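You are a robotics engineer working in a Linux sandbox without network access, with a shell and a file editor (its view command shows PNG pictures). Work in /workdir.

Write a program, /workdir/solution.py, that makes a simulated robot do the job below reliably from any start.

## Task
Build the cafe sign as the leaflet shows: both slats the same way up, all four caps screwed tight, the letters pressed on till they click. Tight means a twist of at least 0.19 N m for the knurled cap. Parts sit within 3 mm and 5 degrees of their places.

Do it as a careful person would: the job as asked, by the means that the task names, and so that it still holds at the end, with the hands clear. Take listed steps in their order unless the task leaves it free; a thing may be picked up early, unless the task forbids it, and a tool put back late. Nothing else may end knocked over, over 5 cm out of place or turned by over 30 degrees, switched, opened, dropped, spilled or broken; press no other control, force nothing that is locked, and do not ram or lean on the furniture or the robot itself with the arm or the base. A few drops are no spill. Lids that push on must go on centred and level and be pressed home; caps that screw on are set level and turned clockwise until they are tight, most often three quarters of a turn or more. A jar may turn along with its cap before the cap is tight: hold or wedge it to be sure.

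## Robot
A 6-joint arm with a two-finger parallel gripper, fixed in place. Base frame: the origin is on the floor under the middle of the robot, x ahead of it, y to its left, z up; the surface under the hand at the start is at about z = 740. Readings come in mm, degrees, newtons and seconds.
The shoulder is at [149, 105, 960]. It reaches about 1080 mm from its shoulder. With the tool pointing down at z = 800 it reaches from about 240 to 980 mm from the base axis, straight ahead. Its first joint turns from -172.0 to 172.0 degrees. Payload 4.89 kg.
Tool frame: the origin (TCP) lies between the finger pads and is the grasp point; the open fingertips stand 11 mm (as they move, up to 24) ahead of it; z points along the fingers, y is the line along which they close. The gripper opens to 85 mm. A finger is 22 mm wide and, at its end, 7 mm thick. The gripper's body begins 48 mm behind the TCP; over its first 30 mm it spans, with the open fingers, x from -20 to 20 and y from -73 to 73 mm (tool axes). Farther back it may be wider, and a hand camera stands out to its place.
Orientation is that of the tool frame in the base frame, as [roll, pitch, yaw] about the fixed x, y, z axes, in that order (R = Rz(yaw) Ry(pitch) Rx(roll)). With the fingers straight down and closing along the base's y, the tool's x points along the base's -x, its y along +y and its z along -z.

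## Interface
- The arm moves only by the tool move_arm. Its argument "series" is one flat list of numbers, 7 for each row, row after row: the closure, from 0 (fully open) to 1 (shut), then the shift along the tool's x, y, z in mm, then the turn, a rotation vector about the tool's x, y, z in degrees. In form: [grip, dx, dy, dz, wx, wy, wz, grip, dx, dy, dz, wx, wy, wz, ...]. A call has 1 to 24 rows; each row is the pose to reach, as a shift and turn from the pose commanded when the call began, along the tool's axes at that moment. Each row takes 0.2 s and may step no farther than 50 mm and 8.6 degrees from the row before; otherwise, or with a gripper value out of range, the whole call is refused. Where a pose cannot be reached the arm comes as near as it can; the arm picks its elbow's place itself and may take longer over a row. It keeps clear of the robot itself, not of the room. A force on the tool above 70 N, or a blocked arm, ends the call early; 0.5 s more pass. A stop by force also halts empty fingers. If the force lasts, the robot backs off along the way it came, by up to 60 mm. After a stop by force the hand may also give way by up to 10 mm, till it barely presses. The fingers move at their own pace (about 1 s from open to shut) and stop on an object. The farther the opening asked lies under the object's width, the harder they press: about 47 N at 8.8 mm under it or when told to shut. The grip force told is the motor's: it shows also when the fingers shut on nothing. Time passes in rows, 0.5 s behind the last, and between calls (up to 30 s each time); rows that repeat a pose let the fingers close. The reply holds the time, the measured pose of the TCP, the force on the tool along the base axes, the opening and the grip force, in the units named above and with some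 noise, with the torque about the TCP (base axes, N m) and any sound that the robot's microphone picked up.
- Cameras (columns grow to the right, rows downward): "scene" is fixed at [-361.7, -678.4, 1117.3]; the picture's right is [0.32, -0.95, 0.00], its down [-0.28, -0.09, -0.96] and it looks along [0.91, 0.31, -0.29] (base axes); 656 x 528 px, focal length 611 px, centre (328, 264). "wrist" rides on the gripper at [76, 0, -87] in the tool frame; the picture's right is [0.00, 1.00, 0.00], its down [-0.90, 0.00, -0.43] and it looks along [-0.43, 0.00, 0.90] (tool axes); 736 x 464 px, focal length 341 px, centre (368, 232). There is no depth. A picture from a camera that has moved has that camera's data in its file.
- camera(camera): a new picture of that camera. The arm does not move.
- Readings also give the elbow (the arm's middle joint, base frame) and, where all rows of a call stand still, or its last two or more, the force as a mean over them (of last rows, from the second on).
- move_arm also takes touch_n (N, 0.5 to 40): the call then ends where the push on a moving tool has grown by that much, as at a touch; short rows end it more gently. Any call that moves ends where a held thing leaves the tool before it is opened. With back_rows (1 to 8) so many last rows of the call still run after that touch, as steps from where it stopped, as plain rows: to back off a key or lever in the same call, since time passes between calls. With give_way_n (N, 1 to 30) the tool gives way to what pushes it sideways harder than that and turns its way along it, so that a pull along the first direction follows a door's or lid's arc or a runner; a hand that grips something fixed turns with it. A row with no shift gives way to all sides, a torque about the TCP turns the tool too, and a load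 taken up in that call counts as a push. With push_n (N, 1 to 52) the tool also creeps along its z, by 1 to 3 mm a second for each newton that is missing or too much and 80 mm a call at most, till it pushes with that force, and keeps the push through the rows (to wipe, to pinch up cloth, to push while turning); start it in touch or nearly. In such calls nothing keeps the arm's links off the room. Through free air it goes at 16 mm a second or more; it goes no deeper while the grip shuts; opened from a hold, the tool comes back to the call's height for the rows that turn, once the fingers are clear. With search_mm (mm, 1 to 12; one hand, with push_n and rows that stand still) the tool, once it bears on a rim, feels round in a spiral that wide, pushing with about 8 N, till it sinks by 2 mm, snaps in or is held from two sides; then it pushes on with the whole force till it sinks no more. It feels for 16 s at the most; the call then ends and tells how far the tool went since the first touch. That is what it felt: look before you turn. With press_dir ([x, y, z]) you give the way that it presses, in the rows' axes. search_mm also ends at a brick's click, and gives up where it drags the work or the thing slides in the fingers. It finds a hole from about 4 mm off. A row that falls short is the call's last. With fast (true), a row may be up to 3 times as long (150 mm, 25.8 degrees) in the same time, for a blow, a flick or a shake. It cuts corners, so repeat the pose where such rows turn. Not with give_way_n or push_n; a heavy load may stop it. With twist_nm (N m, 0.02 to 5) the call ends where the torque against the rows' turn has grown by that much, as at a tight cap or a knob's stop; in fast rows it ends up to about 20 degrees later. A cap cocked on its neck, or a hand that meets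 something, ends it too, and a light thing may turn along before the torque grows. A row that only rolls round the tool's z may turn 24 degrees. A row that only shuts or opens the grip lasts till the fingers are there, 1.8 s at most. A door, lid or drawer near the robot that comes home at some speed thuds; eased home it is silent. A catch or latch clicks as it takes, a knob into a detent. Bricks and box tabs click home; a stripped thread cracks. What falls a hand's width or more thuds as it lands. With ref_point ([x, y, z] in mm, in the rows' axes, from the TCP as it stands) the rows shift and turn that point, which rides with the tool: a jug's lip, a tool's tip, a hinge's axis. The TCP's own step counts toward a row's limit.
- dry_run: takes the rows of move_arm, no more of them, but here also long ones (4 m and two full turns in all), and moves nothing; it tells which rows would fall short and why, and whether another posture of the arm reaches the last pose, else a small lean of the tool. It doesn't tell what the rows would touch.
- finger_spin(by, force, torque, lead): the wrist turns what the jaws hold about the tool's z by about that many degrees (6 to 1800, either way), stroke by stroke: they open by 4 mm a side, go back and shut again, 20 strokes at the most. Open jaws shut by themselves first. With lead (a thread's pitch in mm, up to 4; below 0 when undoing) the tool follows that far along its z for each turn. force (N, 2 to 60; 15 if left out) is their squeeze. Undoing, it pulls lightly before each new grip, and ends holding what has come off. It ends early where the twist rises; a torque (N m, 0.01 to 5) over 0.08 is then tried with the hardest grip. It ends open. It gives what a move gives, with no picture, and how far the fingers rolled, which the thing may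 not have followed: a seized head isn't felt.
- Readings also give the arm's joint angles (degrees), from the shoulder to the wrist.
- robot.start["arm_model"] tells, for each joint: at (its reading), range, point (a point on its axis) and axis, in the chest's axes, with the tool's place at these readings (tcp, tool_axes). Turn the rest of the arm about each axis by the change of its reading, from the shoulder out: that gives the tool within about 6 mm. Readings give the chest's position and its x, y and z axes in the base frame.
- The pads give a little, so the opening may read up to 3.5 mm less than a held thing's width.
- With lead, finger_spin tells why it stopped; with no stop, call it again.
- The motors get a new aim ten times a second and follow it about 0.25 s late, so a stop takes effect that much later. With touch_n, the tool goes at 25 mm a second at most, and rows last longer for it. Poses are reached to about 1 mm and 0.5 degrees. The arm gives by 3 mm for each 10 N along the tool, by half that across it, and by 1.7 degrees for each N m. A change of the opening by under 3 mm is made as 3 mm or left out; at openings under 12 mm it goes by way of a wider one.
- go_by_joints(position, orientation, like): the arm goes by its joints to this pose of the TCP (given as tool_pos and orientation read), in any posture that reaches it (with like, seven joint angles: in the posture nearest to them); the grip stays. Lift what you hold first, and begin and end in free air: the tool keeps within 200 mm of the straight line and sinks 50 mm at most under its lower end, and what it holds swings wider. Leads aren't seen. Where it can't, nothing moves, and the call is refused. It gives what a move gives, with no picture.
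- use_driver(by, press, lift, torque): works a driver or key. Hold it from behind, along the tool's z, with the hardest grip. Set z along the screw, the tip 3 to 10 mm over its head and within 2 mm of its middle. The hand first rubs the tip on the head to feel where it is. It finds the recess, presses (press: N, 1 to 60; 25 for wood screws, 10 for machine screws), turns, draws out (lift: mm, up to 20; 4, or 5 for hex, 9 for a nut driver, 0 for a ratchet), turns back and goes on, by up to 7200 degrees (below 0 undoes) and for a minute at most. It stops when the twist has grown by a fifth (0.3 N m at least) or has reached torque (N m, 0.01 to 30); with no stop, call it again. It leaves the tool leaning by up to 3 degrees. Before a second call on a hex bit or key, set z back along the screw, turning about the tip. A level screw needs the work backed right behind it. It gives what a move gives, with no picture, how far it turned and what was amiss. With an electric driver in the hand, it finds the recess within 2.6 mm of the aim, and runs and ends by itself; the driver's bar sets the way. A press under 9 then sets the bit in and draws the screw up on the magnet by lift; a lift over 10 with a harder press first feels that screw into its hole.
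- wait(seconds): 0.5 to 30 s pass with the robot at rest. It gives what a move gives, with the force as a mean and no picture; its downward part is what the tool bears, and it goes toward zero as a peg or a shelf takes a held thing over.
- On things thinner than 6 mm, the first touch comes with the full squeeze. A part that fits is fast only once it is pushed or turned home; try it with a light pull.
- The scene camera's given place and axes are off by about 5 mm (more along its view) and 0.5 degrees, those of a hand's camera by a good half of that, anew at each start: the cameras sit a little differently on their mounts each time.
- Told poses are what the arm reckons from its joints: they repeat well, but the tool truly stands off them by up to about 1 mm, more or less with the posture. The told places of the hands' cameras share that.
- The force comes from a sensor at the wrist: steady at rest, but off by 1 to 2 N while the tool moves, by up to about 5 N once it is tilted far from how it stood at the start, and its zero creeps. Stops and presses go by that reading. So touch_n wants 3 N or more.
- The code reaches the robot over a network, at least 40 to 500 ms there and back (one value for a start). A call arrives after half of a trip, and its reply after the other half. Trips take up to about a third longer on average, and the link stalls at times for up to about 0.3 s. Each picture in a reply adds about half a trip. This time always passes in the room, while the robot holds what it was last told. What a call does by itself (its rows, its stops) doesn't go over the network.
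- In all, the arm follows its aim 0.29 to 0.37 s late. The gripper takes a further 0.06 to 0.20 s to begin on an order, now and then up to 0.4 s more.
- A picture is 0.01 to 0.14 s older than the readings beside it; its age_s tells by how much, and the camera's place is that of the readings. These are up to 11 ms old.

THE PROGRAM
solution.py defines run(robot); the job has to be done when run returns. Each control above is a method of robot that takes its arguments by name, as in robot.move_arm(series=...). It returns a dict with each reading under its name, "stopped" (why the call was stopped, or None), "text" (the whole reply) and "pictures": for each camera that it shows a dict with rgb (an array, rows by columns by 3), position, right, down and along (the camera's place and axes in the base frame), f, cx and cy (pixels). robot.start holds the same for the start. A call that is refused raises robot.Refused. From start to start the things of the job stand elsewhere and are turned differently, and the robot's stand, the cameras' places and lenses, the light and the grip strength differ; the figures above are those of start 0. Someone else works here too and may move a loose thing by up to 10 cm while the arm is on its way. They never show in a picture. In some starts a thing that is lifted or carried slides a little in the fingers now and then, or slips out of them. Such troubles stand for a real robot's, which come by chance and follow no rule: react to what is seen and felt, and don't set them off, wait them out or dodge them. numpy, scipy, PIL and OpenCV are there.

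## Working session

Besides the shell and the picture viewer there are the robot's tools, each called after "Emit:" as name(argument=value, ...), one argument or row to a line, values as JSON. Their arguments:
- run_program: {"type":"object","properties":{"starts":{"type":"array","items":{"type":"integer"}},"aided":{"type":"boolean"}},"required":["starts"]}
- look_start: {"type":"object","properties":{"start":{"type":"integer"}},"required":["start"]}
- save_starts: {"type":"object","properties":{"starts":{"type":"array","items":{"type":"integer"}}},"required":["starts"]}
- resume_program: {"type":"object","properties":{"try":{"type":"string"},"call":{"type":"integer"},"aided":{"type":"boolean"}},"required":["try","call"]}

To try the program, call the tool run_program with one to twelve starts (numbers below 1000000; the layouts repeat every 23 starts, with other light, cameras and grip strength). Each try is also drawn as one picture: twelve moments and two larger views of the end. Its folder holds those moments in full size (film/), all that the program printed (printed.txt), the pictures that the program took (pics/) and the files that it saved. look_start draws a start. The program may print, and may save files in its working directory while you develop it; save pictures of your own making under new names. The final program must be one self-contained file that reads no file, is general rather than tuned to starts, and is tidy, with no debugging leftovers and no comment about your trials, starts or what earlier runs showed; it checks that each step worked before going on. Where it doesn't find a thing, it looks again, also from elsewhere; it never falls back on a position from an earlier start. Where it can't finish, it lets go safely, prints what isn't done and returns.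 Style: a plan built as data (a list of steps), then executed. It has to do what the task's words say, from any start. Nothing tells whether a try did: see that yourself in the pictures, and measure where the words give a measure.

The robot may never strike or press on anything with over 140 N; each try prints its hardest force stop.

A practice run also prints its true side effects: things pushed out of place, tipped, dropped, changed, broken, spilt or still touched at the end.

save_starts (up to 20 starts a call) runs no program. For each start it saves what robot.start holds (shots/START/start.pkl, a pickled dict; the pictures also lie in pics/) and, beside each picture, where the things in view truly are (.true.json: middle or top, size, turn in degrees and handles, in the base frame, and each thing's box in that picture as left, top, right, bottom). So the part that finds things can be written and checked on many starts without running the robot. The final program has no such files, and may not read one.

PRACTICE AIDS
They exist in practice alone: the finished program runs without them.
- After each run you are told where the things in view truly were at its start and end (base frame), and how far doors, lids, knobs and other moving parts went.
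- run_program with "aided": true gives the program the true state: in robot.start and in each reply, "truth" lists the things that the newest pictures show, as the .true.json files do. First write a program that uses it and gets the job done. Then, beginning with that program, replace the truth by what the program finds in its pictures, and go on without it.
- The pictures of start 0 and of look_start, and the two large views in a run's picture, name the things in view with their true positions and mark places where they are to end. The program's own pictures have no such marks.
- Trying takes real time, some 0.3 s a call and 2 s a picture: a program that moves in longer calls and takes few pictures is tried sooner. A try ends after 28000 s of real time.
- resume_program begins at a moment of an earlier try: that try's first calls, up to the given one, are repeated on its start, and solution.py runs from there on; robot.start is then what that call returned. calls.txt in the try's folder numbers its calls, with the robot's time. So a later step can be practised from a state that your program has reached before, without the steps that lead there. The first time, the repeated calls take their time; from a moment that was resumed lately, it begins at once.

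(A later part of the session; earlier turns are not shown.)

```bash
cd /workdir && cat src/b_arm.py; cat dev/stress.py; cat dev/ed.py; cat dev/lg.sh dev/rng.sh
```

```text
# ---------------------------------------------------------------- the arm

NEAREST, NEAREST_WHEN_HIGH, MOST_FOLDED = 290.0, 425.0, 650.0


class Arm:
    """Moves the hand to absolute poses and keeps the newest readings."""

    def __init__(self, robot):
        self.robot, self.table, self.sounds = robot, TABLE_HEIGHT, ""
        self.note(robot.start)
        self.opening = self.width
        model = robot.start["arm_model"]
        point, axis = np.array(model["point"]), np.array(model["axis"])
        self.shoulder = point[0] + robot.start["chest position"] - UP * TABLE_HEIGHT
        self.side_offset = (point[5] - point[0]) @ axis[1]
        self.links = [norm(np.cross(point[b] - point[a], axis[1])) for a, b in ((1, 3), (3, 4))]
        self.wrist_offset = abs((point[6] - point[5]) @ axis[5])
        self.hand_length = abs((model["tcp"] - point[5]) @ axis[6])

    def note(self, reply):
        self.reply, self.width = reply, reply["width"]
        self.sounds += str(reply.get("heard") or "")
        if reply.get("heard") or reply.get("stopped"): log('   reply', reply.get("heard"), (reply.get("stopped") or '')[:70], reply['tool_pos'], reply['force'], reply['wrist_torque'], reply['width'])  #DBG
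        self.pose = shift(*np.subtract(reply["tool_pos"], UP * self.table))
        self.pose[:3, :3] = Rotation.from_euler("xyz", reply["orientation"], degrees=True).as_matrix()

    def raise_table(self, level):
        """Counts heights from this level from now on."""
        self.table, self.pose = self.table + level, shift(z=-level) @ self.pose

    def polar(self, point):
        """Bearing and distance of a point from the first joint's axis."""
        x, y = point[:2] - self.shoulder[:2]
        return np.degrees(np.arctan2(y, x)), np.hypot(x, y)

    def at_polar(self, bearing, distance, z):
        return apply(shift(*self.shoulder[:2]) @ turn(z=bearing), (distance, 0, z))

    def above(self, place, z):
        """The hand pointing down over a place, or as near as it gets, its camera on the robot's side."""
        bearing, distance = self.polar(place)
        return flat(*self.at_polar(bearing, np.clip(distance, NEAREST + 60, 820), z), bearing) @ HAND_DOWN

    def posture(self, pose):
        """How much more the arm could stretch at this pose, and how far its last joint is rolled."""
        wrist = apply(pose, -UP * self.hand_length)
        bearing, distance = self.polar(wrist)
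        side = turn(z=bearing - np.degrees(np.arcsin(min(1, self.side_offset / distance))))[:3, 1]
        back = unit(np.cross(side, pose[:3, 2]))
        span = norm(np.cross(wrist + self.wrist_offset * back - self.shoulder, side))
        roll = np.degrees(np.arctan2(back @ pose[:3, 1], back @ pose[:3, 0]))
        return sum(self.links) - span, roll

    def reaches(self, pose, spare=8.0):
        """Whether the arm gets there. Fingers that point far back at the robot would bring the forearm low."""
        (left, roll), (bearing, distance) = self.posture(pose), self.polar(pose[:3, 3])
        outward = turn(z=bearing)[:3, 0] @ pose[:3, 2]
        return (spare < left < MOST_FOLDED - spare and abs(roll) < 169 and distance > NEAREST
                and outward > 0.8 * pose[2, 2])

    def within_reach(self, pose):
        """The pose, shifted in or out as far as the elbow needs."""
        bearing, distance = self.polar(pose[:3, 3])
        outward = turn(z=bearing)[:3, 0]
        nearest = np.interp(pose[2, 3], (160, 305), (NEAREST, NEAREST_WHEN_HIGH))
        pose = shift(*outward * max(0, nearest - distance)) @ pose
        for _ in range(6):
            left = self.posture(pose)[0]
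            pose = shift(*outward * (left - np.clip(left, 2, MOST_FOLDED))) @ pose
        return pose

    def follow(self, poses, **options):
        """Runs through the poses, one a row. Tells whether it got to the last."""
        closure = float(np.clip(1 - self.opening / 85, 0, 1))
        origin = self.pose
        for first in range(0, len(poses), 24):
            rows = poses[first:first + 24]
            series = [float(v) for row in rows for v in (closure, *twist_of(inv(origin) @ row))]
            self.note(self.robot.move_arm(series=series, **options))
            origin = rows[-1]
            if self.reply["stopped"] or (not options and norm((self.pose - origin)[:3, 3]) > 10):
                log('   short', self.pose[:3, 3], origin[:3, 3], self.posture(self.pose), self.reply['joint angles']) if not self.reply["stopped"] else 0  #DBG
                return False
        return True

    def slide(self, way, step=20.0, rest=0, **options):
        """Moves straight without turning."""
        count = int(norm(way) / step) + 1
        poses = [shift(*np.multiply(way, k / count)) @ self.pose for k in range(1, count + 1)]
        return self.follow(poses + poses[-1:] * rest, **options)

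    def set_opening(self, opening):
        self.opening = opening
        self.follow([self.pose] * 2)

    def roll(self, angle, **options):
        """Turns the hand about its own axis; clockwise from above, if it points down."""
        steps = np.linspace(0, angle, int(abs(angle) / 23.5) + 2)[1:]
        return self.follow([self.pose @ turn(z=step) for step in steps], **options)

    def settle(self, target, near=0.3, straight=0.15):
        """Takes out what a move has left over. The arm skips tiny moves, so each gets a detour."""
        for _ in range(8):
            spin = twist_of(inv(self.pose) @ target)[3:]
            log('   spin', spin)  #DBG
            if norm(spin * [0.4, 0.4, 1]) <= straight:
                break
            self.follow([self.pose @ turn(*spin - 1.5 * unit(spin))])
            self.follow([self.pose @ turn(*twist_of(inv(self.pose) @ target)[3:])] * 2)
        for _ in range(5):
            way = target[:3, 3] - self.pose[:3, 3]
            log('   way', way, twist_of(inv(self.pose) @ target)[3:])  #DBG
            if norm(way * [1, 1, 0.2]) <= near:
                break
            if way[2] > -1.5:
                self.slide(way + 3 * UP, rest=1)
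            self.slide(target[:3, 3] - self.pose[:3, 3], rest=2)

    def attitude(self, pose):
        """Heading and lean of the hand. The heading is counted so that it never wraps the last joint."""
        lean = swing(-UP, pose[:3, 2])
        joint = self.polar(pose[:3, 3])[0] + self.posture(pose)[1]
        return np.r_[joint + wrap(yaw_of(turn(*-lean) @ pose @ HAND_DOWN) - joint), lean]

    def route(self, start, end):
        """Rows along the straight line between two poses, bent where it would leave the arm's reach."""
        a, b = (np.r_[pose[:3, 3], self.attitude(pose)] for pose in (start, end))
        count = int(max(norm((b - a)[:3]) / 40, norm((b - a)[3:]) / 7.5)) + 2
        return [self.within_reach(shift(*row[:3]) @ turn(*row[4:]) @ turn(z=row[3]) @ HAND_DOWN)
                for row in np.linspace(a, b, count)[1:]]

    def path(self, stops, height):
        """Rows that rise to the height, pass over the stops and come down at the last one."""
        raised = [shift(z=max(0, height - pose[2, 3])) @ pose for pose in (self.pose, *stops)]
        poses, rows = [self.pose, *raised, stops[-1]], [self.pose]
        for start, end in zip(poses, poses[1:]):
            for row in () if np.allclose(start, end) else self.route(start, end):
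                back = (rows[-1] - row)[:3, 3]
                rows += [shift(*share * back) @ row for share in np.linspace(1, 0, int(norm(back) / 46) + 2)[1:]]
        return rows[1:] + rows[-1:] * 2

# practice only: the hand opens in mid-carry now and then, to exercise the recovery
_travel=Bench.travel
RNG=None; DROPS={}
def _drop(self,*stops,height=CRUISE):
    global RNG
    arm=self.arm
    if RNG is None: RNG=np.random.default_rng(int(self.robot.start['pictures']['wrist']['rgb'].sum()))
    if self.held and self.grasp.direct and arm.pose[2,3]<45 and norm((arm.pose-stops[-1])[:2,3])>60 and self.seat not in DROPS:
        DROPS[self.seat]=1; s=self.held.shape
        if RNG.random()<(0 if not s.small else .35 if s.round else .8):
            rows=arm.path(stops,CRUISE); k=int(RNG.integers(4,8)) if RNG.random()<.5 else int(RNG.integers(4,len(rows)))
            rows=rows[:k+2]
            if len(rows)>20: arm.follow(rows[:-10]); rows=rows[-10:]
            c=[1-arm.opening/85]*(len(rows)-2)+[1-(arm.width+6)/85]*2
            arm.note(self.robot.move_arm(series=[float(v) for g,row in zip(c,rows) for v in (g,*twist_of(inv(arm.pose)@row))]))
            arm.opening=arm.width; raise Setback('test drop '+s.name)
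    _travel(self,*stops,height=height)
Bench.travel=_drop
_choose=Builder.choose; FORCED=set()
def _ch(self,seat,examined):
    g,gr=_choose(self,seat,examined)
    if g and g is examined and not g.standing and seat not in FORCED and RNG is not None:
        FORCED.add(seat)
        if RNG.random()<.25: log('forced drag'); return g,None
    return g,gr
Builder.choose=_ch
def sub(f,a,b,n=1):
    f='/workdir/src/'+f; s=open(f).read()
    assert s.count(a)>=1, ('missing',f,a[:70])
    assert n==0 or s.count(a)==n, ('many',f,a[:70],s.count(a))
    open(f,'w').write(s.replace(a,b))
def between(f,a,b,new):
    """replace from a up to (not including) b"""
    f='/workdir/src/'+f; s=open(f).read(); i=s.index(a); j=s.index(b,i+1) if b else len(s)
    open(f,'w').write(s[:i]+new+s[j:])
#!/bin/bash
# lg.sh run  -> compact log
d=$(ls -d /workdir/runs/*$([[ $1 == *_* ]] && echo $1 || echo _start$1) | tail -1)
sed -E 's/stopped in row [0-9]*: //; s/the force on the tool changed by as much as was aske?/touch/; s/ +reply None//; s/-?0\.00([] ])/0\1/g; s/(\.[0-9])0([] ])/\1\2/g; s/ 0\./ ./g; s/-0\./-./g' $d/log.txt | cut -c1-${2:-170}
#!/bin/bash
# rng.sh run from to [width]
dev/lg.sh $1 ${4:-150} | awk -v a=$2 -v b=$3 '$1>=a && $1<=b' | grep -v -E " (spin|way|spot) " | cut -d' ' -f1,3-
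```

```bash
cd /workdir && sed -n 268,300p src/d_build.py; cat src/a_see.py
```

```text
                self.view_board()
            part, grasp = self.approach(seat)
            self.pick_up(part, grasp)
            if grasp.direct:
                return
            self.set_down(seat)
        raise Setback(f"the {seat.shape.name} can't be held the way that its seat needs")

    def track_held(self, view):
        """Corrects the held part's pose in the hand, since it may have slid."""
        arm, held, shape = self.arm, self.held, self.held.shape
        if not self.grips(self.grasp.width):
            raise Setback(f"the {shape.name} is no longer in the fingers")
        poses = [shift(z=-drop) @ arm.pose @ held.pose for drop in range(-2, 15, 2)]
        sunk = best(fit([view], shape, pose, (0.1, 0.1, 3, 0, 0, 1) if shape.small else (1, 1, 3, 1, 3, 1)) for pose in poses)
        turned = best(fit([view], shape, pose, (0.1, 0.1, 3, 6, 6, 3), reaches=WIDE) for pose in poses)
        seen = turned if turned.support > sunk.support + 0.2 else sunk
        log(' held', twist_of(inv(arm.pose @ held.pose) @ sunk.pose), sunk.support, twist_of(inv(arm.pose @ held.pose) @ turned.pose), turned.support); draw(view, [seen], 'held')  #DBG
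        if seen.support < 0.5 * held.support:
            raise Setback(f"the {shape.name} has turned in the fingers")
        held.pose = inv(arm.pose) @ seen.pose

    def track_both(self, view):
        """Follows the held part and tells whether the board is still there. A slat hides most of the board."""
        self.track_held(view)
        if self.held.shape.small:
            return self.track_board(view)
        before = self.board
        there = self.track_board(view, (0, 3, 0, 0, 0, 1)) and norm(twist_of(inv(before) @ self.board)) < 3
        self.board = before
        return there

    def over_stud(self, seat):


# ---------------------------------------------------------------- finding things

TABLE_COLOUR = np.array([150.0, 130.0, 97.0])
WIDE = (7, 4, 2.5, 1.5)


def hues(rgb):
    """Redness, blueness and brightness; the table top has none of them."""
    red, green, blue = np.moveaxis(np.log(rgb / TABLE_COLOUR + 0.1).astype(np.float32), -1, 0)
    return red - green, blue - red, green


def lattice(centre, half, step):
    axis = spread(half, step)
    return (at_height(grid(axis, axis), 0) + centre).reshape(len(axis), len(axis), 3)


def disc(radius, step):
    return (norm(lattice(0, radius, step), axis=2) <= radius).astype(np.uint8)


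def average(image, kernel):
    return cv2.filter2D(image.astype(np.float32), -1, kernel / kernel.sum())


COLOURED = {
    BOARD: lambda red, blue, light: (red > 0.06) & (blue < -0.08) & (light > -0.9),
    TEAL_SLAT: lambda red, blue, light: red < -0.3,
    WHITE_SLAT: lambda red, blue, light: (blue > 0.17) & (red > -0.3) & (light > 0),
    LEAFLET: lambda red, blue, light: (blue > 0.12) & (light > -0.3),
    SPACER: lambda red, blue, light: (blue > 0.1) & (red > -0.25) & (light < -0.45),
    CAP: lambda red, blue, light: (blue > 0.15) & (red > -0.35) & (red < 0.05),
    **dict.fromkeys(LETTERS.values(), lambda red, blue, light: red + 0.4 * np.minimum(blue + 0.3, 0.4).clip(0) > 0.33),
}


def wood_share(views, place):
    """How much of what the views show round this place has the colour of wood."""
    looks = [view.colours(lattice(place, 100, 10)) for view in views]
    return sum((seen & (hues(rgb)[1] < 0.1)).sum() for rgb, seen in looks) / (1 + sum(seen.sum() for _, seen in looks))


def spot_large(views, shape, centre, half, level=0.0, covers=()):
    """Roughly where a patch of the shape's size and colour lies, or None. Of the leaflet, its foot."""
    points = lattice(np.r_[centre[:2], 0 if shape is LEAFLET else level + shape.height], half, 4)
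    votes, counts = 0, 0
    for view in views:
        rgb, seen = view.colours(points, covers)
        seen &= norm(points - view.eye, axis=2) < 2.2 * view.eye[2]
        votes, counts = votes + seen * (2.0 * COLOURED[shape](*hues(rgb)) - 1), counts + seen
    votes = (votes / np.maximum(counts, 1)).astype(np.float32)
    found = []
    for yaw in np.degrees(np.arctan2(-centre[0], centre[1])) + spread(70 if shape is LEAFLET else 90, 2):
        x, y, _ = np.moveaxis(apply(turn(z=-yaw), lattice(0, shape.radius + 20, 4)), 2, 0)
        if shape is LEAFLET:
            over = np.where(y < 40, np.maximum(abs(x) - 210, -y), np.inf)
        else:
            over = np.maximum(abs(x) - shape.half[0], abs(y) - shape.half[1])
        inside, border = over < 0, ((over > 0) & (over < 14)) * np.where(abs(x) > shape.half[0] - 5, 3, 1)
        score = cv2.filter2D(votes, -1, inside / inside.sum() - border / border.sum(), borderType=cv2.BORDER_CONSTANT)
        found.append((score.max(), *points.reshape(-1, 3)[score.argmax(), :2], yaw))
    score, x, y, yaw = max(found)
    log('spot', shape.name, score)  #DBG
    return flat(x, y, level, yaw) if score > 1 else None


def fit_large(views, shape, pose, slack=SLIDING, covers=()):
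    """Fits the board, or a slat whichever way round it lies, in the view that shows it best."""
    rim = apply(pose, shape.rim.points)
    view = max(views, key=lambda view: view.shows(rim).mean() - norm(view.eye - pose[:3, 3]) / 2000)
    rough = fit([view], shape, pose, slack, covers, (10, 6) if slack is SLIDING else (16, 10, 6)).pose
    return best(fit([view], shape, rough @ turn(z=yaw), slack, covers) for yaw in ((0, 180) if shape.marks else (0,)))


def find_leaflet(views, near):
    """The leaning leaflet, as a box that takes in its stand; in a list, which is empty if none is seen."""
    foot = spot_large(views, LEAFLET, near, 600)
    if foot is None:
        return []
    rough = foot @ turn(x=63) @ shift(y=150)
    page = best(fit(views, LEAFLET_PAGE, rough @ shift(x), (10, 2, 3, 0.3, 1, 1), reaches=(10, 6, 3))
                for x in spread(75, 15))
    log('leaflet', twist_of(inv(rough) @ page.pose), page.support)  #DBG
    return [Thing(LEAFLET, (page.pose if page.support > 0.5 else rough) @ shift(z=-LEAFLET.height))]


def racks_under(slats):
    """The rack that these raised slats lie on, and its rails."""
    if not slats:
        return []
    yaws = np.array([yaw_of(slat.pose) for slat in slats])
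    x, y, _ = np.mean([slat.place for slat in slats], 0)
    pose = flat(x, y, 0, yaws[0] + np.mean(wrap(2 * (yaws - yaws[0]))) / 2)
    return [Thing(RACK, pose), Thing(RAIL, pose @ shift(-92)), Thing(RAIL, pose @ shift(92))]


def read_letter(view, place):
    """Tells which letter lies about there, and how: its top, its walls and the ground differ in colour."""
    points, shifts = lattice(0, 36, 1.5).reshape(-1, 3), lattice(0, 9, 1.5).reshape(-1, 3)
    points = points[norm(points, axis=1) < 36]
    top = place + 15 * UP
    rgb, seen = view.colours(top + shifts[:, None] + points)
    red, _, light = hues(rgb)
    features = np.stack([np.clip(red, 0.1, 0.35) * 4, light], 1) * seen[:, None]
    features -= features.mean(2, keepdims=True)
    drop = (view.eye - top) * [1, 1, 0] * 15 / (view.eye - place)[2]
    layers = points + np.linspace(0.5, -0.5, 4)[:, None, None] * drop
    guesses, regions = [], []
    for yaw in range(0, 360, 6):
        local = apply(turn(z=-yaw), layers)
        for shape in LETTERS.values():
            solid = shape.holds(local)
            guesses.append((shape, yaw))
            regions += [solid[0], solid.any(0) & ~solid[0], ~solid.any(0)]
    regions = np.array(regions, np.float32)
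    sums = (features.reshape(-1, len(points)) @ regions.T).reshape(len(shifts), 2, -1)
    explained = (sums ** 2 / (regions.sum(1) + 1)).reshape(len(shifts), 2, -1, 3).sum((1, 3))
    where, which = np.unravel_index(explained.argmax(), explained.shape)
    shape, yaw = guesses[which]
    return fit([view], shape, flat(*place + shifts[where] - drop / 2, yaw))


def reread_letter(views, letter):
    """The letter as the best view shows it; or another one, if that fits its place better."""
    readings = [read_letter(view, letter.place) for view in views]
    readings += [fit([view], letter.shape, letter.pose) for view in views]
    return max(readings, key=lambda reading: (norm(reading.place - letter.place) < 10, reading.support))


def find_blobs(view, covers):
    """Patches on the table of the size and colour of a small part: the shapes that each may be, and its top."""
    points = lattice(view.on_level(view.centre * [1, 0.6], 15)[0], 1.3 * view.eye[2], 2)
    rgb, seen = view.colours(points, covers)
    red, blue, light = (hue * seen for hue in hues(rgb))
    ring = disc(40, 2) - np.pad(disc(30, 2), 5)
    wooden = average(seen & (blue < 0.1) & (light > -0.9), ring) > 0.45 * average(seen, ring)
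    for shapes, hue, radius, least in ((list(LETTERS.values()), red, 20, 0.13), ([SPACER], blue - light, 8, 0.55),
                                       ([CAP], blue.clip(0), 10, 0.22)):
        ground = cv2.morphologyEx(cv2.blur(hue, (3, 3)), cv2.MORPH_OPEN, disc(30, 2))
        blobs = average(hue - ground, disc(radius, 2))
        for top in points[(blobs >= cv2.dilate(blobs, disc(radius + 8, 2))) & (blobs > least) & wooden & seen]:
            yield shapes, top


def find_small(view, covers):
    """The spacers, caps and letters that stand on the table."""
    things = []
    for (shape, *_), top in find_blobs(view, covers):
        places = [view.on_level(view.project(top), z)[0] - z * UP for z in (15, 10, 5)]
        if shape.round:
            thing = best(fit([view], shape, shift(*place), reaches=WIDE) for place in places)
        else:
            thing = read_letter(view, places[0])
        if (thing.support > (0.65 if shape.round else 0.45) and thing.blur < 2.2
                and all(other.distance(thing.place) > 5 for other in things)
                and view.shows(apply(thing.pose, thing.shape.corners)).mean() > 0.85):
            things.append(thing)
    return things


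# ---------------------------------------------------------------- finding a part that has fallen

def edge_field(view, tone):
    """For each pixel the direction of the edge near it, as a doubled angle, weighted by how plain it is."""
    image = cv2.GaussianBlur(view.rgb @ np.float32(tone) if tone else view.rgb, (0, 0), 1)
    down, right = np.gradient(np.atleast_3d(image), axis=(0, 1))
    field = ((right + 1j * down) ** 2).mean(2)
    field *= view.free / (abs(field) + 9)
    return cv2.GaussianBlur(np.dstack([field.real, field.imag]).astype(np.float32), (0, 0), 2)


def bore_depth(views, part):
    """How much darker than their surroundings the part's bores look, in the views that face its underside."""
    depths, ring = [], at_height(circle(4.8 if part.shape.round else 3.2, count=12), 0)
    for view in views:
        for bore in part.shape.bores if unit(apply(inv(part.pose), view.eye))[2] < -0.2 else ():
            rgb, seen = view.colours(apply(part.pose, bore + np.array([0.25 * ring, ring])))
            if seen.all():
                inside, outside = np.log(rgb[..., 0] + 10)
                depths.append(np.percentile(outside, 30) - np.percentile(inside, 30))
    return np.clip(depths, 0, 0.5)


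def lies_firm(part, covers):
    """Whether the part lies level, on the table or on top of one of these things."""
    corners = apply(part.pose, part.shape.corners)
    feet = corners[corners[:, 2] < corners[:, 2].min() + 2]
    room = min(feet[:, 2].min(), *(cover.distance(feet).min() for cover in covers))
    return room < 4 and not 10 < tilt_of(part.pose) % 90 < 80


def stances(shape, aslant):
    """Turns about the shape's middle that put one of its faces on top, or one of its edges or corners."""
    tops = [top for top in grid(*[(-1, 0, 1)] * 3) if top.any() and (abs(top).sum() > 1) == aslant]
    for top in tops:
        if not shape.round or top[1] == 0 <= top[0]:
            tip = turn(*swing(top, UP)) if top[:2].any() else turn(y=90 - 90 * top[2])
            for yaw in range(0, 360, 360 if shape.round and top[0] == 0 else 15):
                yield turn(z=yaw) @ tip @ shift(z=-shape.height / 2)


def likely_spots(views, shape, place, covers):
    """Where round this place the middle of a small part can be, going by its colour; and which views see there."""
    spots = grid(spread(75, 3), spread(75, 3), np.arange(7, 66, 3))
    spots = spots[norm(spots[:, :2], axis=1) < 77] + place * [1, 1, 0]
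    room = np.min([cover.distance(spots) for cover in covers], 0)
    spots = spots[(room > 6) & (np.minimum(room, spots[:, 2]) < shape.radius + 4)]
    votes, sights = 0, []
    for view in views:
        tops = spots + 5 * UP
        hidden = [cover.shape.blocks(apply(inv(cover.pose), tops), apply(inv(cover.pose), view.eye)) for cover in covers]
        colour = cv2.GaussianBlur(COLOURED[shape](*hues(view.rgb)) * view.free, (0, 0), 0.8 * shape.radius)
        sights.append(view.shows(tops) & ~np.any(hidden, 0))
        votes = votes + sights[-1] * sample(colour, view.project(tops))
    votes = votes / (np.sum(sights, 0) + 1)
    likely = votes > max(0.08, 0.55 * votes.max(initial=0))
    return spots[likely], np.array(sights)[:, likely]


def find_fallen(views, shape, place, covers):
    """A small part near this place, however it lies; or None. Its colour tells where, its edges how."""
    spots, sights = likely_spots(views, shape, place, covers)
    fields, found = [edge_field(view, shape.tone) for view in views], []
    for aslant in (False, True) if len(spots) else ():
        guesses = []
        for stance in stances(shape, aslant):
            pose, score, count = shift(*spots.mean(0)) @ stance, 0, 10
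            for view, field, sight in zip(views, fields, sights):
                for edges in shape.edges(apply(inv(pose), view.eye), pose[2, :3]):
                    edges = edges.only(slice(None, None, 2))
                    normals = view.normals(edges, pose)[1] @ [1, 1j]
                    values = sample(field, view.project(spots + apply(stance, edges.points)[:, None])) @ [1, 1j]
                    score, count = score + sight * (normals ** -2 @ values).real, count + sight * len(normals)
            score = score / count
            guesses.append(Thing(shape, shift(*spots[score.argmax()]) @ stance, score.max()))
        for guess in sorted(guesses, key=lambda guess: -guess.support)[:8]:
            part = fit(views, shape, guess.pose, (1, 1, 1, 3, 3, 3), covers, WIDE[1:] if shape.round else WIDE)
            depths = bore_depth(views, part)
            part.support += 0.5 * (depths - 0.15).sum() / (len(depths) + 1) - 0.15 * (not lies_firm(part, covers))
            found.append(part)
        if best(found).support > 0.75:
            break
    return best(found) if found and best(found).support > 0.62 else None


# ---------------------------------------------------------------- the wrist camera's true seat

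def match_grain(views, spot, covers, reach):
    """Specks of the table top that two views show: those views, both pixels, and how sharp the match is."""
    step, patch = 0.8, 12
    points, maps = lattice(spot, 200, step), []
    for view in views:
        rgb, seen = view.colours(points, covers)
        light = hues(rgb)[2]
        grain = cv2.GaussianBlur(light, (0, 0), 1.3) - cv2.GaussianBlur(light, (0, 0), 5)
        maps.append((grain, cv2.erode(seen.astype(np.uint8), np.ones((2 * (patch + reach) + 9,) * 2), borderValue=0)))
    for (a, (grain, seen)), (b, (other, also)) in combinations(enumerate(maps), 2):
        specks = cv2.goodFeaturesToTrack(grain, 60, 0.001, 14, mask=seen & also, blockSize=9)
        for j, i in () if specks is None else specks[:, 0].astype(int):
            score = cv2.matchTemplate(*(image[i - r:i + r + 1, j - r:j + r + 1] for image, r in
                                        ((other, patch + reach), (grain, patch))), cv2.TM_CCOEFF_NORMED)
            u, v = np.unravel_index(score.argmax(), score.shape)
            if score[u, v] < 0.85 or min(u, v) == 0 or max(u, v) == 2 * reach:
                continue
            slope = np.array(np.gradient(score[u - 1:u + 2, v - 1:v + 2], edge_order=2))
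            bend, axes = np.linalg.eigh(-np.array(np.gradient(slope, axis=(1, 2)))[..., 1, 1])
            if bend[0] > 0.004:
                moved = np.r_[[u - reach, v - reach] + axes @ (slope[:, 1, 1] @ axes / bend), 0] * step
                yield ((a, b), (views[a].project(points[i, j]), views[b].project(points[i, j] + moved)),
                       axes * np.sqrt(bend / (1.02 - score[u, v])))


def calibrate(views, mount, spot, covers):
    """The camera's mount and the table's level that make all views agree about the table top."""
    told, answer = np.array([view.told for view in views]), np.zeros(7)
    for reach in (16, 4):
        specks = list(match_grain(views, spot + answer[6] * UP, covers, reach))
        if len(specks) < 40:
            raise Setback("the table top shows too little grain to calibrate the camera on")
        pairs, pixels, weights = map(np.array, zip(*specks))
        rays = np.dstack([(pixels - views[0].centre) / views[0].focal, np.ones(pairs.shape)])

        def misses(values):
            cameras = (told @ mount @ motion(values[:6]))[pairs]
            eyes, ways = cameras[..., :3, 3], np.einsum("nvij,nvj->nvi", cameras[..., :3, :3], rays)
            hits = eyes + ways * (values[6] - eyes[..., 2:]) / ways[..., 2:]
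            apart = 200 * (hits[:, 0, :2] - hits[:, 1, :2]) / (eyes - hits)[..., 2:].mean(1)
            return np.einsum("ni,nij->nj", apart, weights).ravel()

        for scale in (2.0, 0.25):
            answer = least_squares(misses, answer, loss="cauchy", f_scale=scale).x
        for view in views:
            view.pose = view.told @ mount @ motion(answer[:6])
        log('cal', len(specks), answer, np.median(abs(misses(answer))))  #DBG
    if np.median(abs(misses(answer))) > 0.5:
        raise Setback("the views of the table top do not agree")
    return mount @ motion(answer[:6]), answer[6]
```

```bash
cd /workdir && cat src/a_core.py
```

```text
"""Builds the cafe sign: spacers on the studs, both slats, the caps, then the letters.

Lengths are in mm and angles in degrees. Poses are 4 x 4 matrices in the base axes, with
heights counted from the table top. A part's origin is the middle of its underside.
"""
from dataclasses import dataclass, replace
from functools import lru_cache
from itertools import combinations, islice
from typing import Callable, Optional

import cv2
import numpy as np
from scipy.ndimage import gaussian_filter1d
from scipy.optimize import least_squares
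from scipy.spatial import Delaunay
from scipy.spatial.transform import Rotation

TABLE_HEIGHT = 740.0


class Setback(Exception):
    """An action did not have the effect that it should have had."""


# ---------------------------------------------------------------- geometry

def shift(x=0.0, y=0.0, z=0.0):
    pose = np.eye(4)
    pose[:3, 3] = x, y, z
    return pose


def turn(x=0.0, y=0.0, z=0.0):
    pose = np.eye(4)
    pose[:3, :3] = cv2.Rodrigues(np.radians([x, y, z]))[0]
    return pose


def flat(x, y, z, yaw):
    return shift(x, y, z) @ turn(z=yaw)


def motion(twist):
    return shift(*twist[:3]) @ turn(*twist[3:])


def twist_of(pose):
    return np.r_[pose[:3, 3], Rotation.from_matrix(pose[:3, :3]).as_rotvec(degrees=True)]


def apply(pose, points):
    return np.asarray(points, float) @ pose[:3, :3].T + pose[:3, 3]


def yaw_of(pose):
    return np.degrees(np.arctan2(pose[1, 0], pose[0, 0]))


def tilt_of(pose):
    return np.degrees(np.arccos(np.clip(pose[2, 2], -1, 1)))


def lean_of(hand):
    return 180 - tilt_of(hand)


def wrap(angle):
    return (angle + 180) % 360 - 180


def unit(vectors):
    return vectors / (norm(vectors, axis=-1, keepdims=True) + 1e-12)


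def swing(source, target):
    """The shortest turn, as a rotation vector, that takes one direction to another."""
    axis = np.cross(source, target)
    return unit(axis) * np.degrees(np.arctan2(norm(axis), np.dot(source, target)))


def grid(*axes):
    return np.stack(np.meshgrid(*axes, indexing="ij"), -1).reshape(-1, len(axes)).astype(float)


def spread(span, step):
    count = int(span / step)
    return np.arange(-count, count + 1) * step


def summit(before, at, after):
    """Where the top of a peak lies, in samples from the middle one of three."""
    return np.clip((before - after) / np.minimum(before - 2 * at + after, -1e-6), -1, 1) / 2


inv, norm = np.linalg.inv, np.linalg.norm
UP = np.array([0.0, 0.0, 1.0])
HAND_DOWN = turn(y=180)


# ---------------------------------------------------------------- shapes

def rectangle(left, right, bottom, top):
    return [(left, bottom), (right, bottom), (right, top), (left, top)]


def circle(radius, x=0.0, count=32):
    angles = np.arange(count) * 2 * np.pi / count
    return np.c_[x + radius * np.cos(angles), radius * np.sin(angles)]


def trace(loop, step):
    """Points and directions along a closed polygon."""
    loop = np.asarray(loop, float)
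    points, tangents = [], []
    for a, b in zip(loop, np.roll(loop, -1, 0)):
        count = max(1, round(norm(b - a) / step))
        points.append(a + np.outer((np.arange(count) + 0.5) / count, b - a))
        tangents.append(np.tile(unit(b - a), (count, 1)))
    return np.vstack(points), np.vstack(tangents)


def at_height(points, z):
    return np.c_[points, np.full(len(points), float(z))]


@dataclass
class Edges:
    """Edge samples. The colour mix `tone` falls going outward, or dips on a drawn line."""
    points: np.ndarray
    tangents: np.ndarray
    outward: np.ndarray
    tone: Optional[tuple]
    line: bool = False

    @classmethod
    def along(cls, loops, z, tone, step=2.5, line=False):
        points, tangents = (np.vstack(v) for v in zip(*(trace(loop, step) for loop in loops)))
        tangents = at_height(tangents, 0)
        return cls(at_height(points, z), tangents, np.cross(tangents, UP), tone, line)

    def only(self, keep):
        return Edges(self.points[keep], self.tangents[keep], self.outward[keep], self.tone, self.line)


class Prism:
    """An upright solid: a counter-clockwise outline, clockwise holes, marks on top, bores underneath."""

    def __init__(self, name, loops, height, tone, step, marks=(), bores=()):
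        self.loops = [np.asarray(loop, float) for loop in loops]
        self.name, self.height, self.tone, self.step, self.marks = name, height, tone, step, marks
        self.bores = at_height(np.reshape(bores, (-1, 2)), 0)
        self.half = abs(self.loops[0]).max(0)
        self.radius = norm(self.loops[0], axis=1).max()
        self.round = self.radius < self.half.min() + 0.1
        self.small = self.radius < 30
        self.rim = Edges.along(self.loops, 0, tone, step)
        self.corners = np.vstack([at_height(self.loops[0], z) for z in (0, height)])
        self.footprint = np.zeros((self.half * 8 + 9).astype(int)[::-1], np.uint8)
        cv2.fillPoly(self.footprint, [self.cell(loop) for loop in self.loops], 1)
        self.footprint = cv2.erode(self.footprint, np.ones((3, 3)))

    def cell(self, points):
        return np.round((np.clip(points, -self.half - 1, self.half + 1) + self.half + 1) * 4).astype(np.int32)

    def holds(self, points):
        """Which points lie over or under the solid."""
        cells = self.cell(points[..., :2])
        return self.footprint[cells[..., 1], cells[..., 0]] > 0

    def distance(self, points):
        """How far the points are from the box or cylinder round the solid; below zero inside."""
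        over = abs(points - UP * self.height / 2) - np.r_[self.half, self.height / 2]
        if self.round:
            over = np.stack([norm(points[..., :2], axis=-1) - self.radius, over[..., 2]], -1)
        return norm(np.maximum(over, 0), axis=-1) + np.minimum(over.max(-1), 0)

    def blocks(self, points, eye, behind=False):
        """Which sight lines cross the solid on their way to the points (or anywhere at all)."""
        rays = points - eye
        rays[abs(rays) < 1e-6] = 1e-6
        low, high = (np.r_[-self.half, 0.2] - eye) / rays, (np.r_[self.half, self.height - 0.2] - eye) / rays
        enter, leave = np.minimum(low, high).max(1), np.maximum(low, high).min(1)
        leave = leave if behind else np.minimum(leave, 1)
        hit = (enter < leave) & (leave > 0)
        if hit.any():
            hit[hit] = self.holds(eye + np.linspace(enter[hit], leave[hit], 14)[..., None] * rays[hit]).any(0)
        return hit

    def outline(self, eye):
        """The edges that stand against the background for an eye at this place."""
        rim = self.rim
        facing = ((eye - rim.points) * rim.outward).sum(1) > 0
        top, bottom = facing != (eye[2] > self.height), facing != (eye[2] < 0)
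        points = [rim.points[top] + UP * self.height, rim.points[bottom]]
        tangents = [rim.tangents[top], rim.tangents[bottom]]
        outward = [rim.outward[top] + UP, rim.outward[bottom] - UP]
        levels = np.arange(self.step / 2, self.height, self.step)
        for loop in self.loops:
            normals = unit(np.roll(loop, -1, 0) - loop)[:, ::-1] * [1, -1]
            front = ((eye[:2] - loop) * normals).sum(1) > 0
            for i in np.flatnonzero(front != np.roll(front, 1)):
                points.append(np.r_[loop[i], 0] + np.outer(levels, UP))
                tangents.append(np.tile(UP, (len(levels), 1)))
                outward.append(np.tile(np.r_[normals[i] + normals[i - 1], 0], (len(levels), 1)))
        points, tangents, outward = np.vstack(points), np.vstack(tangents), np.vstack(outward)
        across = unit(np.cross(tangents, points - eye))
        across *= np.sign((across * outward).sum(1))[:, None]
        free = ~self.blocks(points + 0.8 * across, eye, behind=True)
        return Edges(points, tangents, across, self.tone).only(free)

    def edges(self, eye, up):
        return [*([self.outline(eye)] if self.tone else ()), *(self.marks if eye[2] > self.height else ())]

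    def support(self, matched, normals):
        return matched.mean()


class Knurled(Prism):
    """A polished, knurled cylinder with a bevel round its top. Only what mirrors the ceiling stands out."""

    def __init__(self, name, radius, height, bevel):
        top = Edges.along([circle(radius - bevel, count=48)], height, None)
        super().__init__(name, [circle(radius)], height, None, 2, [top], [(0, 0)])
        self.foot = Edges.along([circle(radius - 0.2, count=48)], 0, None)

    def edges(self, eye, up):
        if abs(up[2]) > 0.8:
            return self.marks if up[2] > 0 else [self.foot]
        arc = self.foot.only(self.foot.outward @ unit((up + unit(eye)) * [1, 1, 0]) > 0.5)
        axis = np.tile(UP, (len(arc.points), 1))
        return [Edges(arc.points, arc.tangents, -axis, METAL),
                Edges(arc.points + (self.height - 0.6) * UP, arc.tangents, axis, METAL),
                *(Edges(arc.points + z * UP, axis, arc.tangents, None) for z in (4, self.height - 5))]


ORANGE, BROWN, GREEN = (1, -1.1, 0), (1.6, -2, 0), (-1, 0.8, 0)
DARK, PALE, INK, METAL = (-0.7, -0.3, 0), (0, 0, 1), (0.6, 0.3, 0.1), (-1, 0, 1.1)

LETTER_LOOPS = {
    "C": [[(-16, -15), (-11, -20), (16, -20), (16, -11), (-6, -11), (-6, 11), (16, 11), (16, 20),
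           (-11, 20), (-16, 15)]],
    "A": [[(-16, -20), (-6, -20), (-6, -10), (6, -10), (6, -20), (16, -20), (16, 14), (10, 20),
           (-10, 20), (-16, 14)], rectangle(-6, 6, -2, 11)[::-1]],
    "F": [[(-16, -20), (-6, -20), (-6, -5), (10, -5), (10, 3.5), (-6, 3.5), (-6, 11), (16, 11),
           (16, 20), (-16, 20)]],
    "E": [[(-16, -20), (16, -20), (16, -11), (-6, -11), (-6, -4), (11, -4), (11, 4), (-6, 4),
           (-6, 11), (16, 11), (16, 20), (-16, 20)]],
}
LETTER_X = {"C": -75, "A": -25, "F": 25, "E": 75}
LETTER_PINS = {"C": [(-10.5, -7), (10.5, 15.5)], "A": [(-11, -14), (11, 8)],
               "F": [(-11, -13.5), (9.5, 15.5)], "E": [(-11.5, 13), (8.5, -15.5)]}
ARROW_LOOPS = [
    [(25, -6.25), (75, -6.25), (75, -18), (108.5, 0), (75, 18), (75, 6.25), (25, 6.25)],
    [(-104.5, -11.7), (-99.5, -11.7), (-99.5, -1.5), (-89.5, -1.5), (-89.5, -11.7), (-84.5, -11.7),
     (-84.5, 11.7), (-89.5, 11.7), (-89.5, 2.5), (-99.5, 2.5), (-99.5, 11.7), (-104.5, 11.7)],
    *([(x, -11.7), (x + 17.4, -11.7), (x + 17.4, -7.8), (x + 5, -7.8), (x + 5, 11.7), (x, 11.7)]
      for x in (-55.9, -35.3)),
]
STUD_X, STUD_Y = 135.0, 40.0
SLAT_LOOP = rectangle(-155, 155, -26, 26)
SLAT_HOLES = [circle(3.5, x, 16)[::-1] for x in (-STUD_X, STUD_X)]

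BOARD = Prism("board", [rectangle(-174.6, 174.6, -84.6, 84.6)], 18, BROWN, 4)
STUD = Prism("stud", [circle(3)], 34, METAL, 1.5)
SPACER = Prism("spacer", [circle(9.42)], 20, DARK, 2, [Edges.along([circle(3.4, count=16)], 20, DARK)])
CAP = Knurled("cap", 12.5, 16, 1.78)
LETTERS = {name: Prism(f"letter {name}", loops, 15, ORANGE, 2, bores=LETTER_PINS[name])
           for name, loops in LETTER_LOOPS.items()}
WHITE_SLAT = Prism("white slat", [SLAT_LOOP], 5, PALE, 4, [
    Edges.along(SLAT_HOLES, 5, INK),
    Edges.along([np.add(LETTER_LOOPS[name][0], (x, 0)) for name, x in LETTER_X.items()], 5, INK, line=True)])
TEAL_SLAT = Prism("teal slat", [SLAT_LOOP], 5, GREEN, 4, [Edges.along(ARROW_LOOPS, 5, INK)])
LEAFLET = Prism("leaflet", [rectangle(-215, 215, -150, 150)], 120, PALE, 20)
LEAFLET_PAGE = Prism("page", [rectangle(-210, 210, -148.5, 148.5)], 1, PALE, 10)
RACK = Prism("rack", [rectangle(-130, 130, -98, 98)], 16, BROWN, 20)
RAIL = Prism("rail", [rectangle(-6, 6, -80, 80)], 16, BROWN, 20)


@dataclass(eq=False)
class Thing:
    """A shape at a pose. `support` is how well a picture bore it out, `blur` that picture's mm per pixel."""
    shape: Prism
    pose: np.ndarray
    support: float = 1.0
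    blur: float = 0.0

    @property
    def place(self):
        return self.pose[:3, 3]

    @property
    def middle(self):
        return apply(self.pose, UP * self.shape.height / 2)

    @property
    def standing(self):
        """Whether it is the right way up on the table itself."""
        return tilt_of(self.pose) < 1 and abs(self.place[2]) < 0.5

    def distance(self, points):
        return self.shape.distance(apply(inv(self.pose), points))


class Stack:
    """Things on top of each other that count as one shape. They are all turned the same way."""
    round = False

    def __init__(self, members):
        self.members = members
        self.height = max(member.place[2] + member.shape.height for member in members)

    def edges(self, eye, up):
        for member in self.members:
            for edges in member.shape.edges(eye - member.place, up):
                edges = replace(edges, points=edges.points + member.place)
                for upper in self.members:
                    for aside in (-4, 4) if upper.place[2] > member.place[2] else ():
                        beside = edges.points + aside * edges.outward
                        edges = edges.only(~upper.shape.blocks(beside - upper.place, eye - upper.place))
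                if len(edges.points):
                    yield edges

    def support(self, matched, normals):
        """The share of matched edges in the direction that has the lowest: long edges alone fix no place."""
        weights = (normals @ circle(1).T) ** 8
        return ((matched @ weights + 5) / (weights.sum(0) + 5)).min()


# ---------------------------------------------------------------- the hand's shape

def tip_reach(width):
    """How far the fingertips stand ahead of the TCP at this opening."""
    return np.interp(width, [0, 17, 25, 38, 51, 68, 85], [24.2, 24.4, 23.9, 22.7, 20.8, 16.8, 11])


def finger_boxes(width):
    """Pads, pad holders, links and palm as (low corner, high corner) in the tool frame."""
    tip, inner = tip_reach(width), width / 2
    boxes = [((-11, inner, tip - 38), (11, inner + 7, tip)),
             ((-9, inner + 3, tip - 50), (9, inner + 13, tip - 17)),
             ((-18, inner + 2, -60), (18, 60 + 0.15 * width, tip - 42)),
             ((-20, 0, -60), (20, 40, -48))]
    return [np.multiply(box, (1, side, 1)) for box in boxes for side in (1, -1)]


@lru_cache
def hand_points(width):
    """Points all over the fingers, the gripper's body, the camera and the wrist, in the tool frame."""
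    boxes = [*finger_boxes(width), ((-38, -60, -150), (38, 60, -60)), ((40, -35, -130), (112, 35, -68)),
             ((-55, -55, -310), (55, 55, -180))]
    return np.vstack([grid(*np.linspace(low, high, 4).T) for low, high in boxes])


# ---------------------------------------------------------------- pictures

class View:
    """A picture with its camera's pose and the part of it that the fingers leave free."""

    def __init__(self, picture, mount=np.eye(4), gain=1.0, tool=None, width=85.0):
        self.rgb = (picture["rgb"] * gain).astype(np.float32)
        self.focal, self.centre = picture["f"], np.array([picture["cx"], picture["cy"]]) - 0.5
        self.told = shift(*(np.subtract(picture["position"], UP * TABLE_HEIGHT) if tool is None else tool[:3, 3]))
        self.told[:3, :3] = np.c_[picture["right"], picture["down"], picture["along"]]
        self.pose, self.tool = self.told @ mount, tool
        self.free = np.zeros(self.rgb.shape[:2], np.float32)
        self.free[4:-4, 4:-4] = 1
        if tool is not None:
            for box in finger_boxes(width + 2):
                self.blank(self.free, apply(tool, grid(*box.T)))

    @property
    def eye(self):
        return self.pose[:3, 3]

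    def project(self, points):
        local = apply(inv(self.pose), points)
        return local[..., :2] / np.maximum(local[..., 2:], 1) * self.focal + self.centre

    def on_level(self, pixels, z):
        rays = at_height((np.atleast_2d(pixels) - self.centre) / self.focal, 1) @ self.pose[:3, :3].T
        return self.eye + rays * ((z - self.eye[2]) / np.minimum(rays[:, 2:], -1e-3))

    def shows(self, points):
        return sample(self.free, self.project(points)) > 0.99

    def blank(self, mask, corners):
        cv2.fillConvexPoly(mask, cv2.convexHull(np.round(self.project(corners)).astype(np.int32)), 0)

    def colours(self, points, covers=()):
        """The colours at a lattice of points, and which of the points are in plain sight."""
        free, pixels = self.free.copy(), self.project(points)
        for cover in covers:
            self.blank(free, apply(cover.pose, cover.shape.corners))
        return sample(self.rgb, pixels), sample(free, pixels) > 0.99

    def normals(self, edges, pose):
        """Where edge samples lie in the picture, and which way is out there."""
        pixels, ahead, outside = self.project(apply(pose, edges.points + 0.1 * np.array(
            [0 * edges.points, edges.tangents, edges.outward])))
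        normals = unit(ahead - pixels)[:, ::-1] * [1, -1]
        return pixels, normals * np.where(((outside - pixels) * normals).sum(1) < 0, -1, 1)[:, None]

    def visible(self, shape, pose, covers=()):
        """The shape's edge samples that neither the fingers nor other things hide."""
        for edges in shape.edges(apply(inv(pose), self.eye), pose[2, :3]):
            keep = self.shows(apply(pose, edges.points))
            for cover in covers:
                beside = apply(inv(cover.pose) @ pose, edges.points + 0.5 * edges.outward + 0.3 * UP)
                keep &= ~cover.shape.blocks(beside, apply(inv(cover.pose), self.eye))
            if keep.any():
                yield edges.only(keep)

    def match(self, edges, pose, reach):
        """The nearest strong edge across each sample: its pixel, its normal, whether there is one."""
        pixels, normals = self.normals(edges, pose)
        steps = spread(reach + 3, 0.25)
        lines = pixels[:, None] + steps[:, None] * normals[:, None]
        sideways = (normals[:, ::-1] * [1, -1])[:, None]
        colours = np.mean([sample(self.rgb, lines + k * sideways) for k in (-1.5, -0.5, 0.5, 1.5)], 0)
        if edges.line:
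            strength = 16 * gaussian_filter1d(colours @ edges.tone, 3, axis=1, order=2)
        elif edges.tone is None:
            strength = 4 * abs(gaussian_filter1d(colours, 3, axis=1, order=1)).max(2)
        else:
            strength = -4 * gaussian_filter1d(colours @ edges.tone, 3, axis=1, order=1)
        left, middle, right = strength[:, :-2], strength[:, 1:-1], strength[:, 2:]
        nearness = np.exp(-0.8 * (steps[1:-1] / reach) ** 2) * (abs(steps[1:-1]) <= reach)
        merit = middle * nearness * (middle >= left) * (middle > right)
        innermost = merit > np.maximum(2, 0.3 * merit.max(1, keepdims=True))
        rows, peak = np.arange(len(pixels)), (merit if edges.tone else innermost).argmax(1)
        offset = steps[peak + 1] + 0.25 * summit(left[rows, peak], middle[rows, peak], right[rows, peak])
        return pixels + offset[:, None] * normals, normals, merit[rows, peak] > 2


def sample(image, pixels):
    rows = np.clip(pixels, -9, 9999).astype(np.float32).reshape(-1, pixels.shape[-2], 2)
    values = cv2.remap(image, rows, None, cv2.INTER_LINEAR, borderMode=cv2.BORDER_REPLICATE)
    return values.reshape(pixels.shape[:-1] + image.shape[2:])


SLIDING, RISING, TUMBLING = (5, 5, 0, 0, 0, 5), (5, 5, 3, 0, 0, 5), (5, 5, 10, 3, 5, 5)


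def fit(views, shape, pose, slack=SLIDING, covers=(), reaches=(4, 2.5, 1.5)):
    """Settles a shape on the edges in the views; `slack` is how far it may move along its six axes."""
    slack, start, amount = np.multiply(slack, [1, 1, 1, 1, 1, not shape.round]), pose, np.zeros(6)
    ray, focal = views[0].eye - pose[:3, 3], views[0].focal
    blur, leeway = ray @ ray / abs(ray[2]) / focal, max(1.0, 0.7 * focal / abs(ray[2] - shape.height))
    cameras = np.array([inv(view.pose) for view in views])
    for reach in np.add(reaches, leeway - 1):
        matches = [(np.full(len(edges.points), i), edges.points, *view.match(edges, pose, reach))
                   for i, view in enumerate(views) for edges in view.visible(shape, pose, covers)]
        if sum(found.sum() for *_, found in matches) < 10:
            return Thing(shape, pose, 0.0, blur)
        which, points, pixels, normals, found = (np.concatenate(v) for v in zip(*matches))

        def misses(value):
            local = np.einsum("nij,nj->ni", cameras[which], at_height(apply(start @ motion(value * slack), points), 1))
            return ((local[:, :2] / local[:, 2:3] * focal + views[0].centre - pixels) * normals).sum(1)

        for _ in range(4):
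            miss = misses(amount)
            slope = np.stack([misses(amount + 1e-3 * axis) - miss for axis in np.eye(6)], 1) * 1e3
            weighted = slope.T * found / (1 + (miss / (0.3 * reach)) ** 2)
            amount -= np.linalg.solve(weighted @ slope + np.eye(6), weighted @ miss + amount)
        pose = start @ motion(amount * slack)
    return Thing(shape, pose, shape.support(found & (abs(misses(amount)) < reach - 0.5), normals), blur)


def best(things):
    return max(things, key=lambda thing: thing.support)
```

```bash
cd /workdir && dev/rng.sh 157 750 890 150 | grep -v -E " (board|check) " | head -90; cat dev/t27.py; cat dev/fake.py
```

```text
750 p151  gripped .39 40 39.3 [-.04 .22 -.05] 1.0 [305.84 -34.0]
752 p151 touch [505.1 439.0 766.5] [-.4 -.5 1.0] [0.06 -.05 .02] 40.00
752 p151  set down [-.31 -.19 -.1 0 0 0] [497.86 439.41 15.29] .41
765 p155  examine letter F [497.91 439.42 7.79] [[497.84 439.13 7.42] [0 .01 -1.0] 1.15]
773 p156  gripped .36 40 39.5 [-.03 0 -.06] 1.0 [304.77 -33.53]
775 p156 touch [505.1 439.0 766.3] [0.8 -.3 1.2] [0.04 .13 .02] 40.00
775 p156  set down [-.18 .11 -.21 0 .1 0] [497.9 439.09 15.07] .28
788 p160  examine letter F [497.88 439.12 7.57] [[497.99 439.13 7.56] [0.01 0 -1.0] 1.15]
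794 p161  gripped .43 40 40.1 [-.14 -.32 -.12] 1.0 [304.47 -33.21]
796 p161 touch [505.3 439.0 766.0] [0.1 -.6 1.0] [0.08 .01 0] 40.00
796 p161  set down [-.09 .4 -.1 0 0 0] [498.17 438.79 14.91] .42
809 p165  examine letter F [498.14 438.83 7.41] [[498.25 439.05 7.34] [0 0 -1.0] 1.15]
815 p166  gripped .18 40 39.5 [0.32 .09 -.08] 1.0 [305.01 -33.21]
817 p166 touch [505.2 438.9 766.1] [0.1 -.4 .5] [0.06 .03 0] 40.00
817 p166  set down [-.3 -.09 0 0 0 0] [497.91 439.14 15.07] .14
830 p170  examine letter F [497.92 439.15 7.57] [[498.19 439.13 7.49] [0 .01 -1.0] 1.15]
836 p171  gripped .37 40 39.4 [-.27 .51 .04] 1.0 [306.2 -33.13]
838 p171 touch [505.5 439.7 766.6] [-.4 -.4 1.6] [0.06 -.07 .01] 40.00
838 p171  set down [-.09 .3 0 0 0 0] [498.45 439.59 15.51] .58
851 p175  examine letter F [498.49 439.65 8.01] [[498.11 439.72 7.35] [0 .01 -1.0] 1.15]
859 p176  gripped .59 40 39.4 [-.65 .2 -.04] 1.0 [305.83 -32.83]
861 p176 touch [505.3 439.9 766.0] [-.5 -.1 1.2] [0.03 -.07 0] 40.00
861 p176  set down [0.4 .2 -.1 0 0 0] [498.75 439.84 14.76] .58
874 p180  examine letter F [498.79 439.91 7.26] [[497.61 440.12 7.36] [0 0 -1.0] 1.15]
884 p181  gripped .16 40 39.8 [0.15 -.29 -.24] 1.0 [304.84 -32.81]
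886 p181 touch [504.5 439.9 765.4] [-.3 .1 1.6] [-.01 -.05 0] 40.00
886 p181  set down [-.1 .1 .3 0 0 0] [497.45 439.83 14.65] .32
890 p181 STEP set the letter F on its pins
exec(open('dev/fake.py').read())
for r,n,sh,P in (('141',176,'letter C',[803.79,83.29,15]),('141',180,'letter C',[768.1,104.6,0]),('146',117,'letter F',[715,416,15]),('146',128,'letter F',[476,405,15]),('132',32,'spacer',[572.17,409.47,30]),('132',28,'spacer',[478.7,492.47,30])):
    b=bench(r,n); V=[getview(r,k) for k in range(n-3,n+1)]; b.circle_round=lambda p:V
    t=time.time(); p=b.examine(SH[sh],np.array(P,float)); print(r,n,p and (p.shape.name,twist_of(p.pose),p.support),round(time.time()-t,1))
    if p:
        t=time.time(); g=b.plan_grasp(p,b.seats[p.shape]); print('   grasp',g and (lean_of(p.pose@g.hand),g.width,g.up,g.cost,g.direct),round(time.time()-t,1))
    print('   near',[(t.shape.name,t.place.round(),round(t.support,2)) for t in b.loose if norm(t.place-P)<80])
import sys; sys.argv=['x']; exec(open('dev/show.py').read())
import time
class R0:
    class Refused(Exception): pass
    def __init__(s,n): s.start=pickle.load(open(f'shots/{n%23}/start.pkl','rb'))
def bench(r,n):
    b=Builder(R0(int(r.split('start')[-1]))); d=getview(r,n).d; b.board=d['board']; b.camera=d['camera']; b.gain=d['gain']; T=[Thing(SH[k],p) for k,p in d['things']]
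    b.leaflet=[t for t in T if t.shape is LEAFLET]; b.racks=racks_under([t for t in T if t.shape is RACK])
    seats=list({st.arguments[0]:0 for st in make_plan() if st.arguments})
    b.fitted=[s for s in seats if any(t.shape is s.shape and np.allclose(t.pose,s.on(b.board)) for t in T)]
    b.loose=[t for t in T if t.shape not in (LEAFLET,RACK,RAIL,BOARD,STUD) and not any(np.allclose(t.pose,s.on(b.board)) for s in b.fitted)]
    T0=[Thing(SH[k],p) for k,p in getview(r,12).d['things']]
    b.table=Delaunay(np.vstack([apply(t.pose,t.shape.corners)[:,:2] for t in T0 if t.shape is not LEAFLET])); b.arm.pose=d['tool']; b.seats={s.shape:s for s in seats}
    return b
def cases(pat='runs/*/log.txt'):
    out=[]
    for f in sorted(glob.glob(pat)):
        for l in open(f):
            w=l.split()
            if len(w)>3 and w[3]=='CASE': out.append((f.split('/')[1],SH[w[4].replace('_',' ')],int(w[5]),int(w[6]),np.array(w[7:10],float),np.array(w[10:12]+[0],float)))
    return out
def crop(v,P,mm=70,out=200,items=()):
    im=overlay(v,items,2); c=v.project(np.array(P,float))*2; n=int(2*mm*v.focal/apply(inv(v.pose),P)[2])
    return cv2.resize(cv2.getRectSubPix(im,(n,n),tuple(map(float,c))),(out,out),interpolation=cv2.INTER_AREA)
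```

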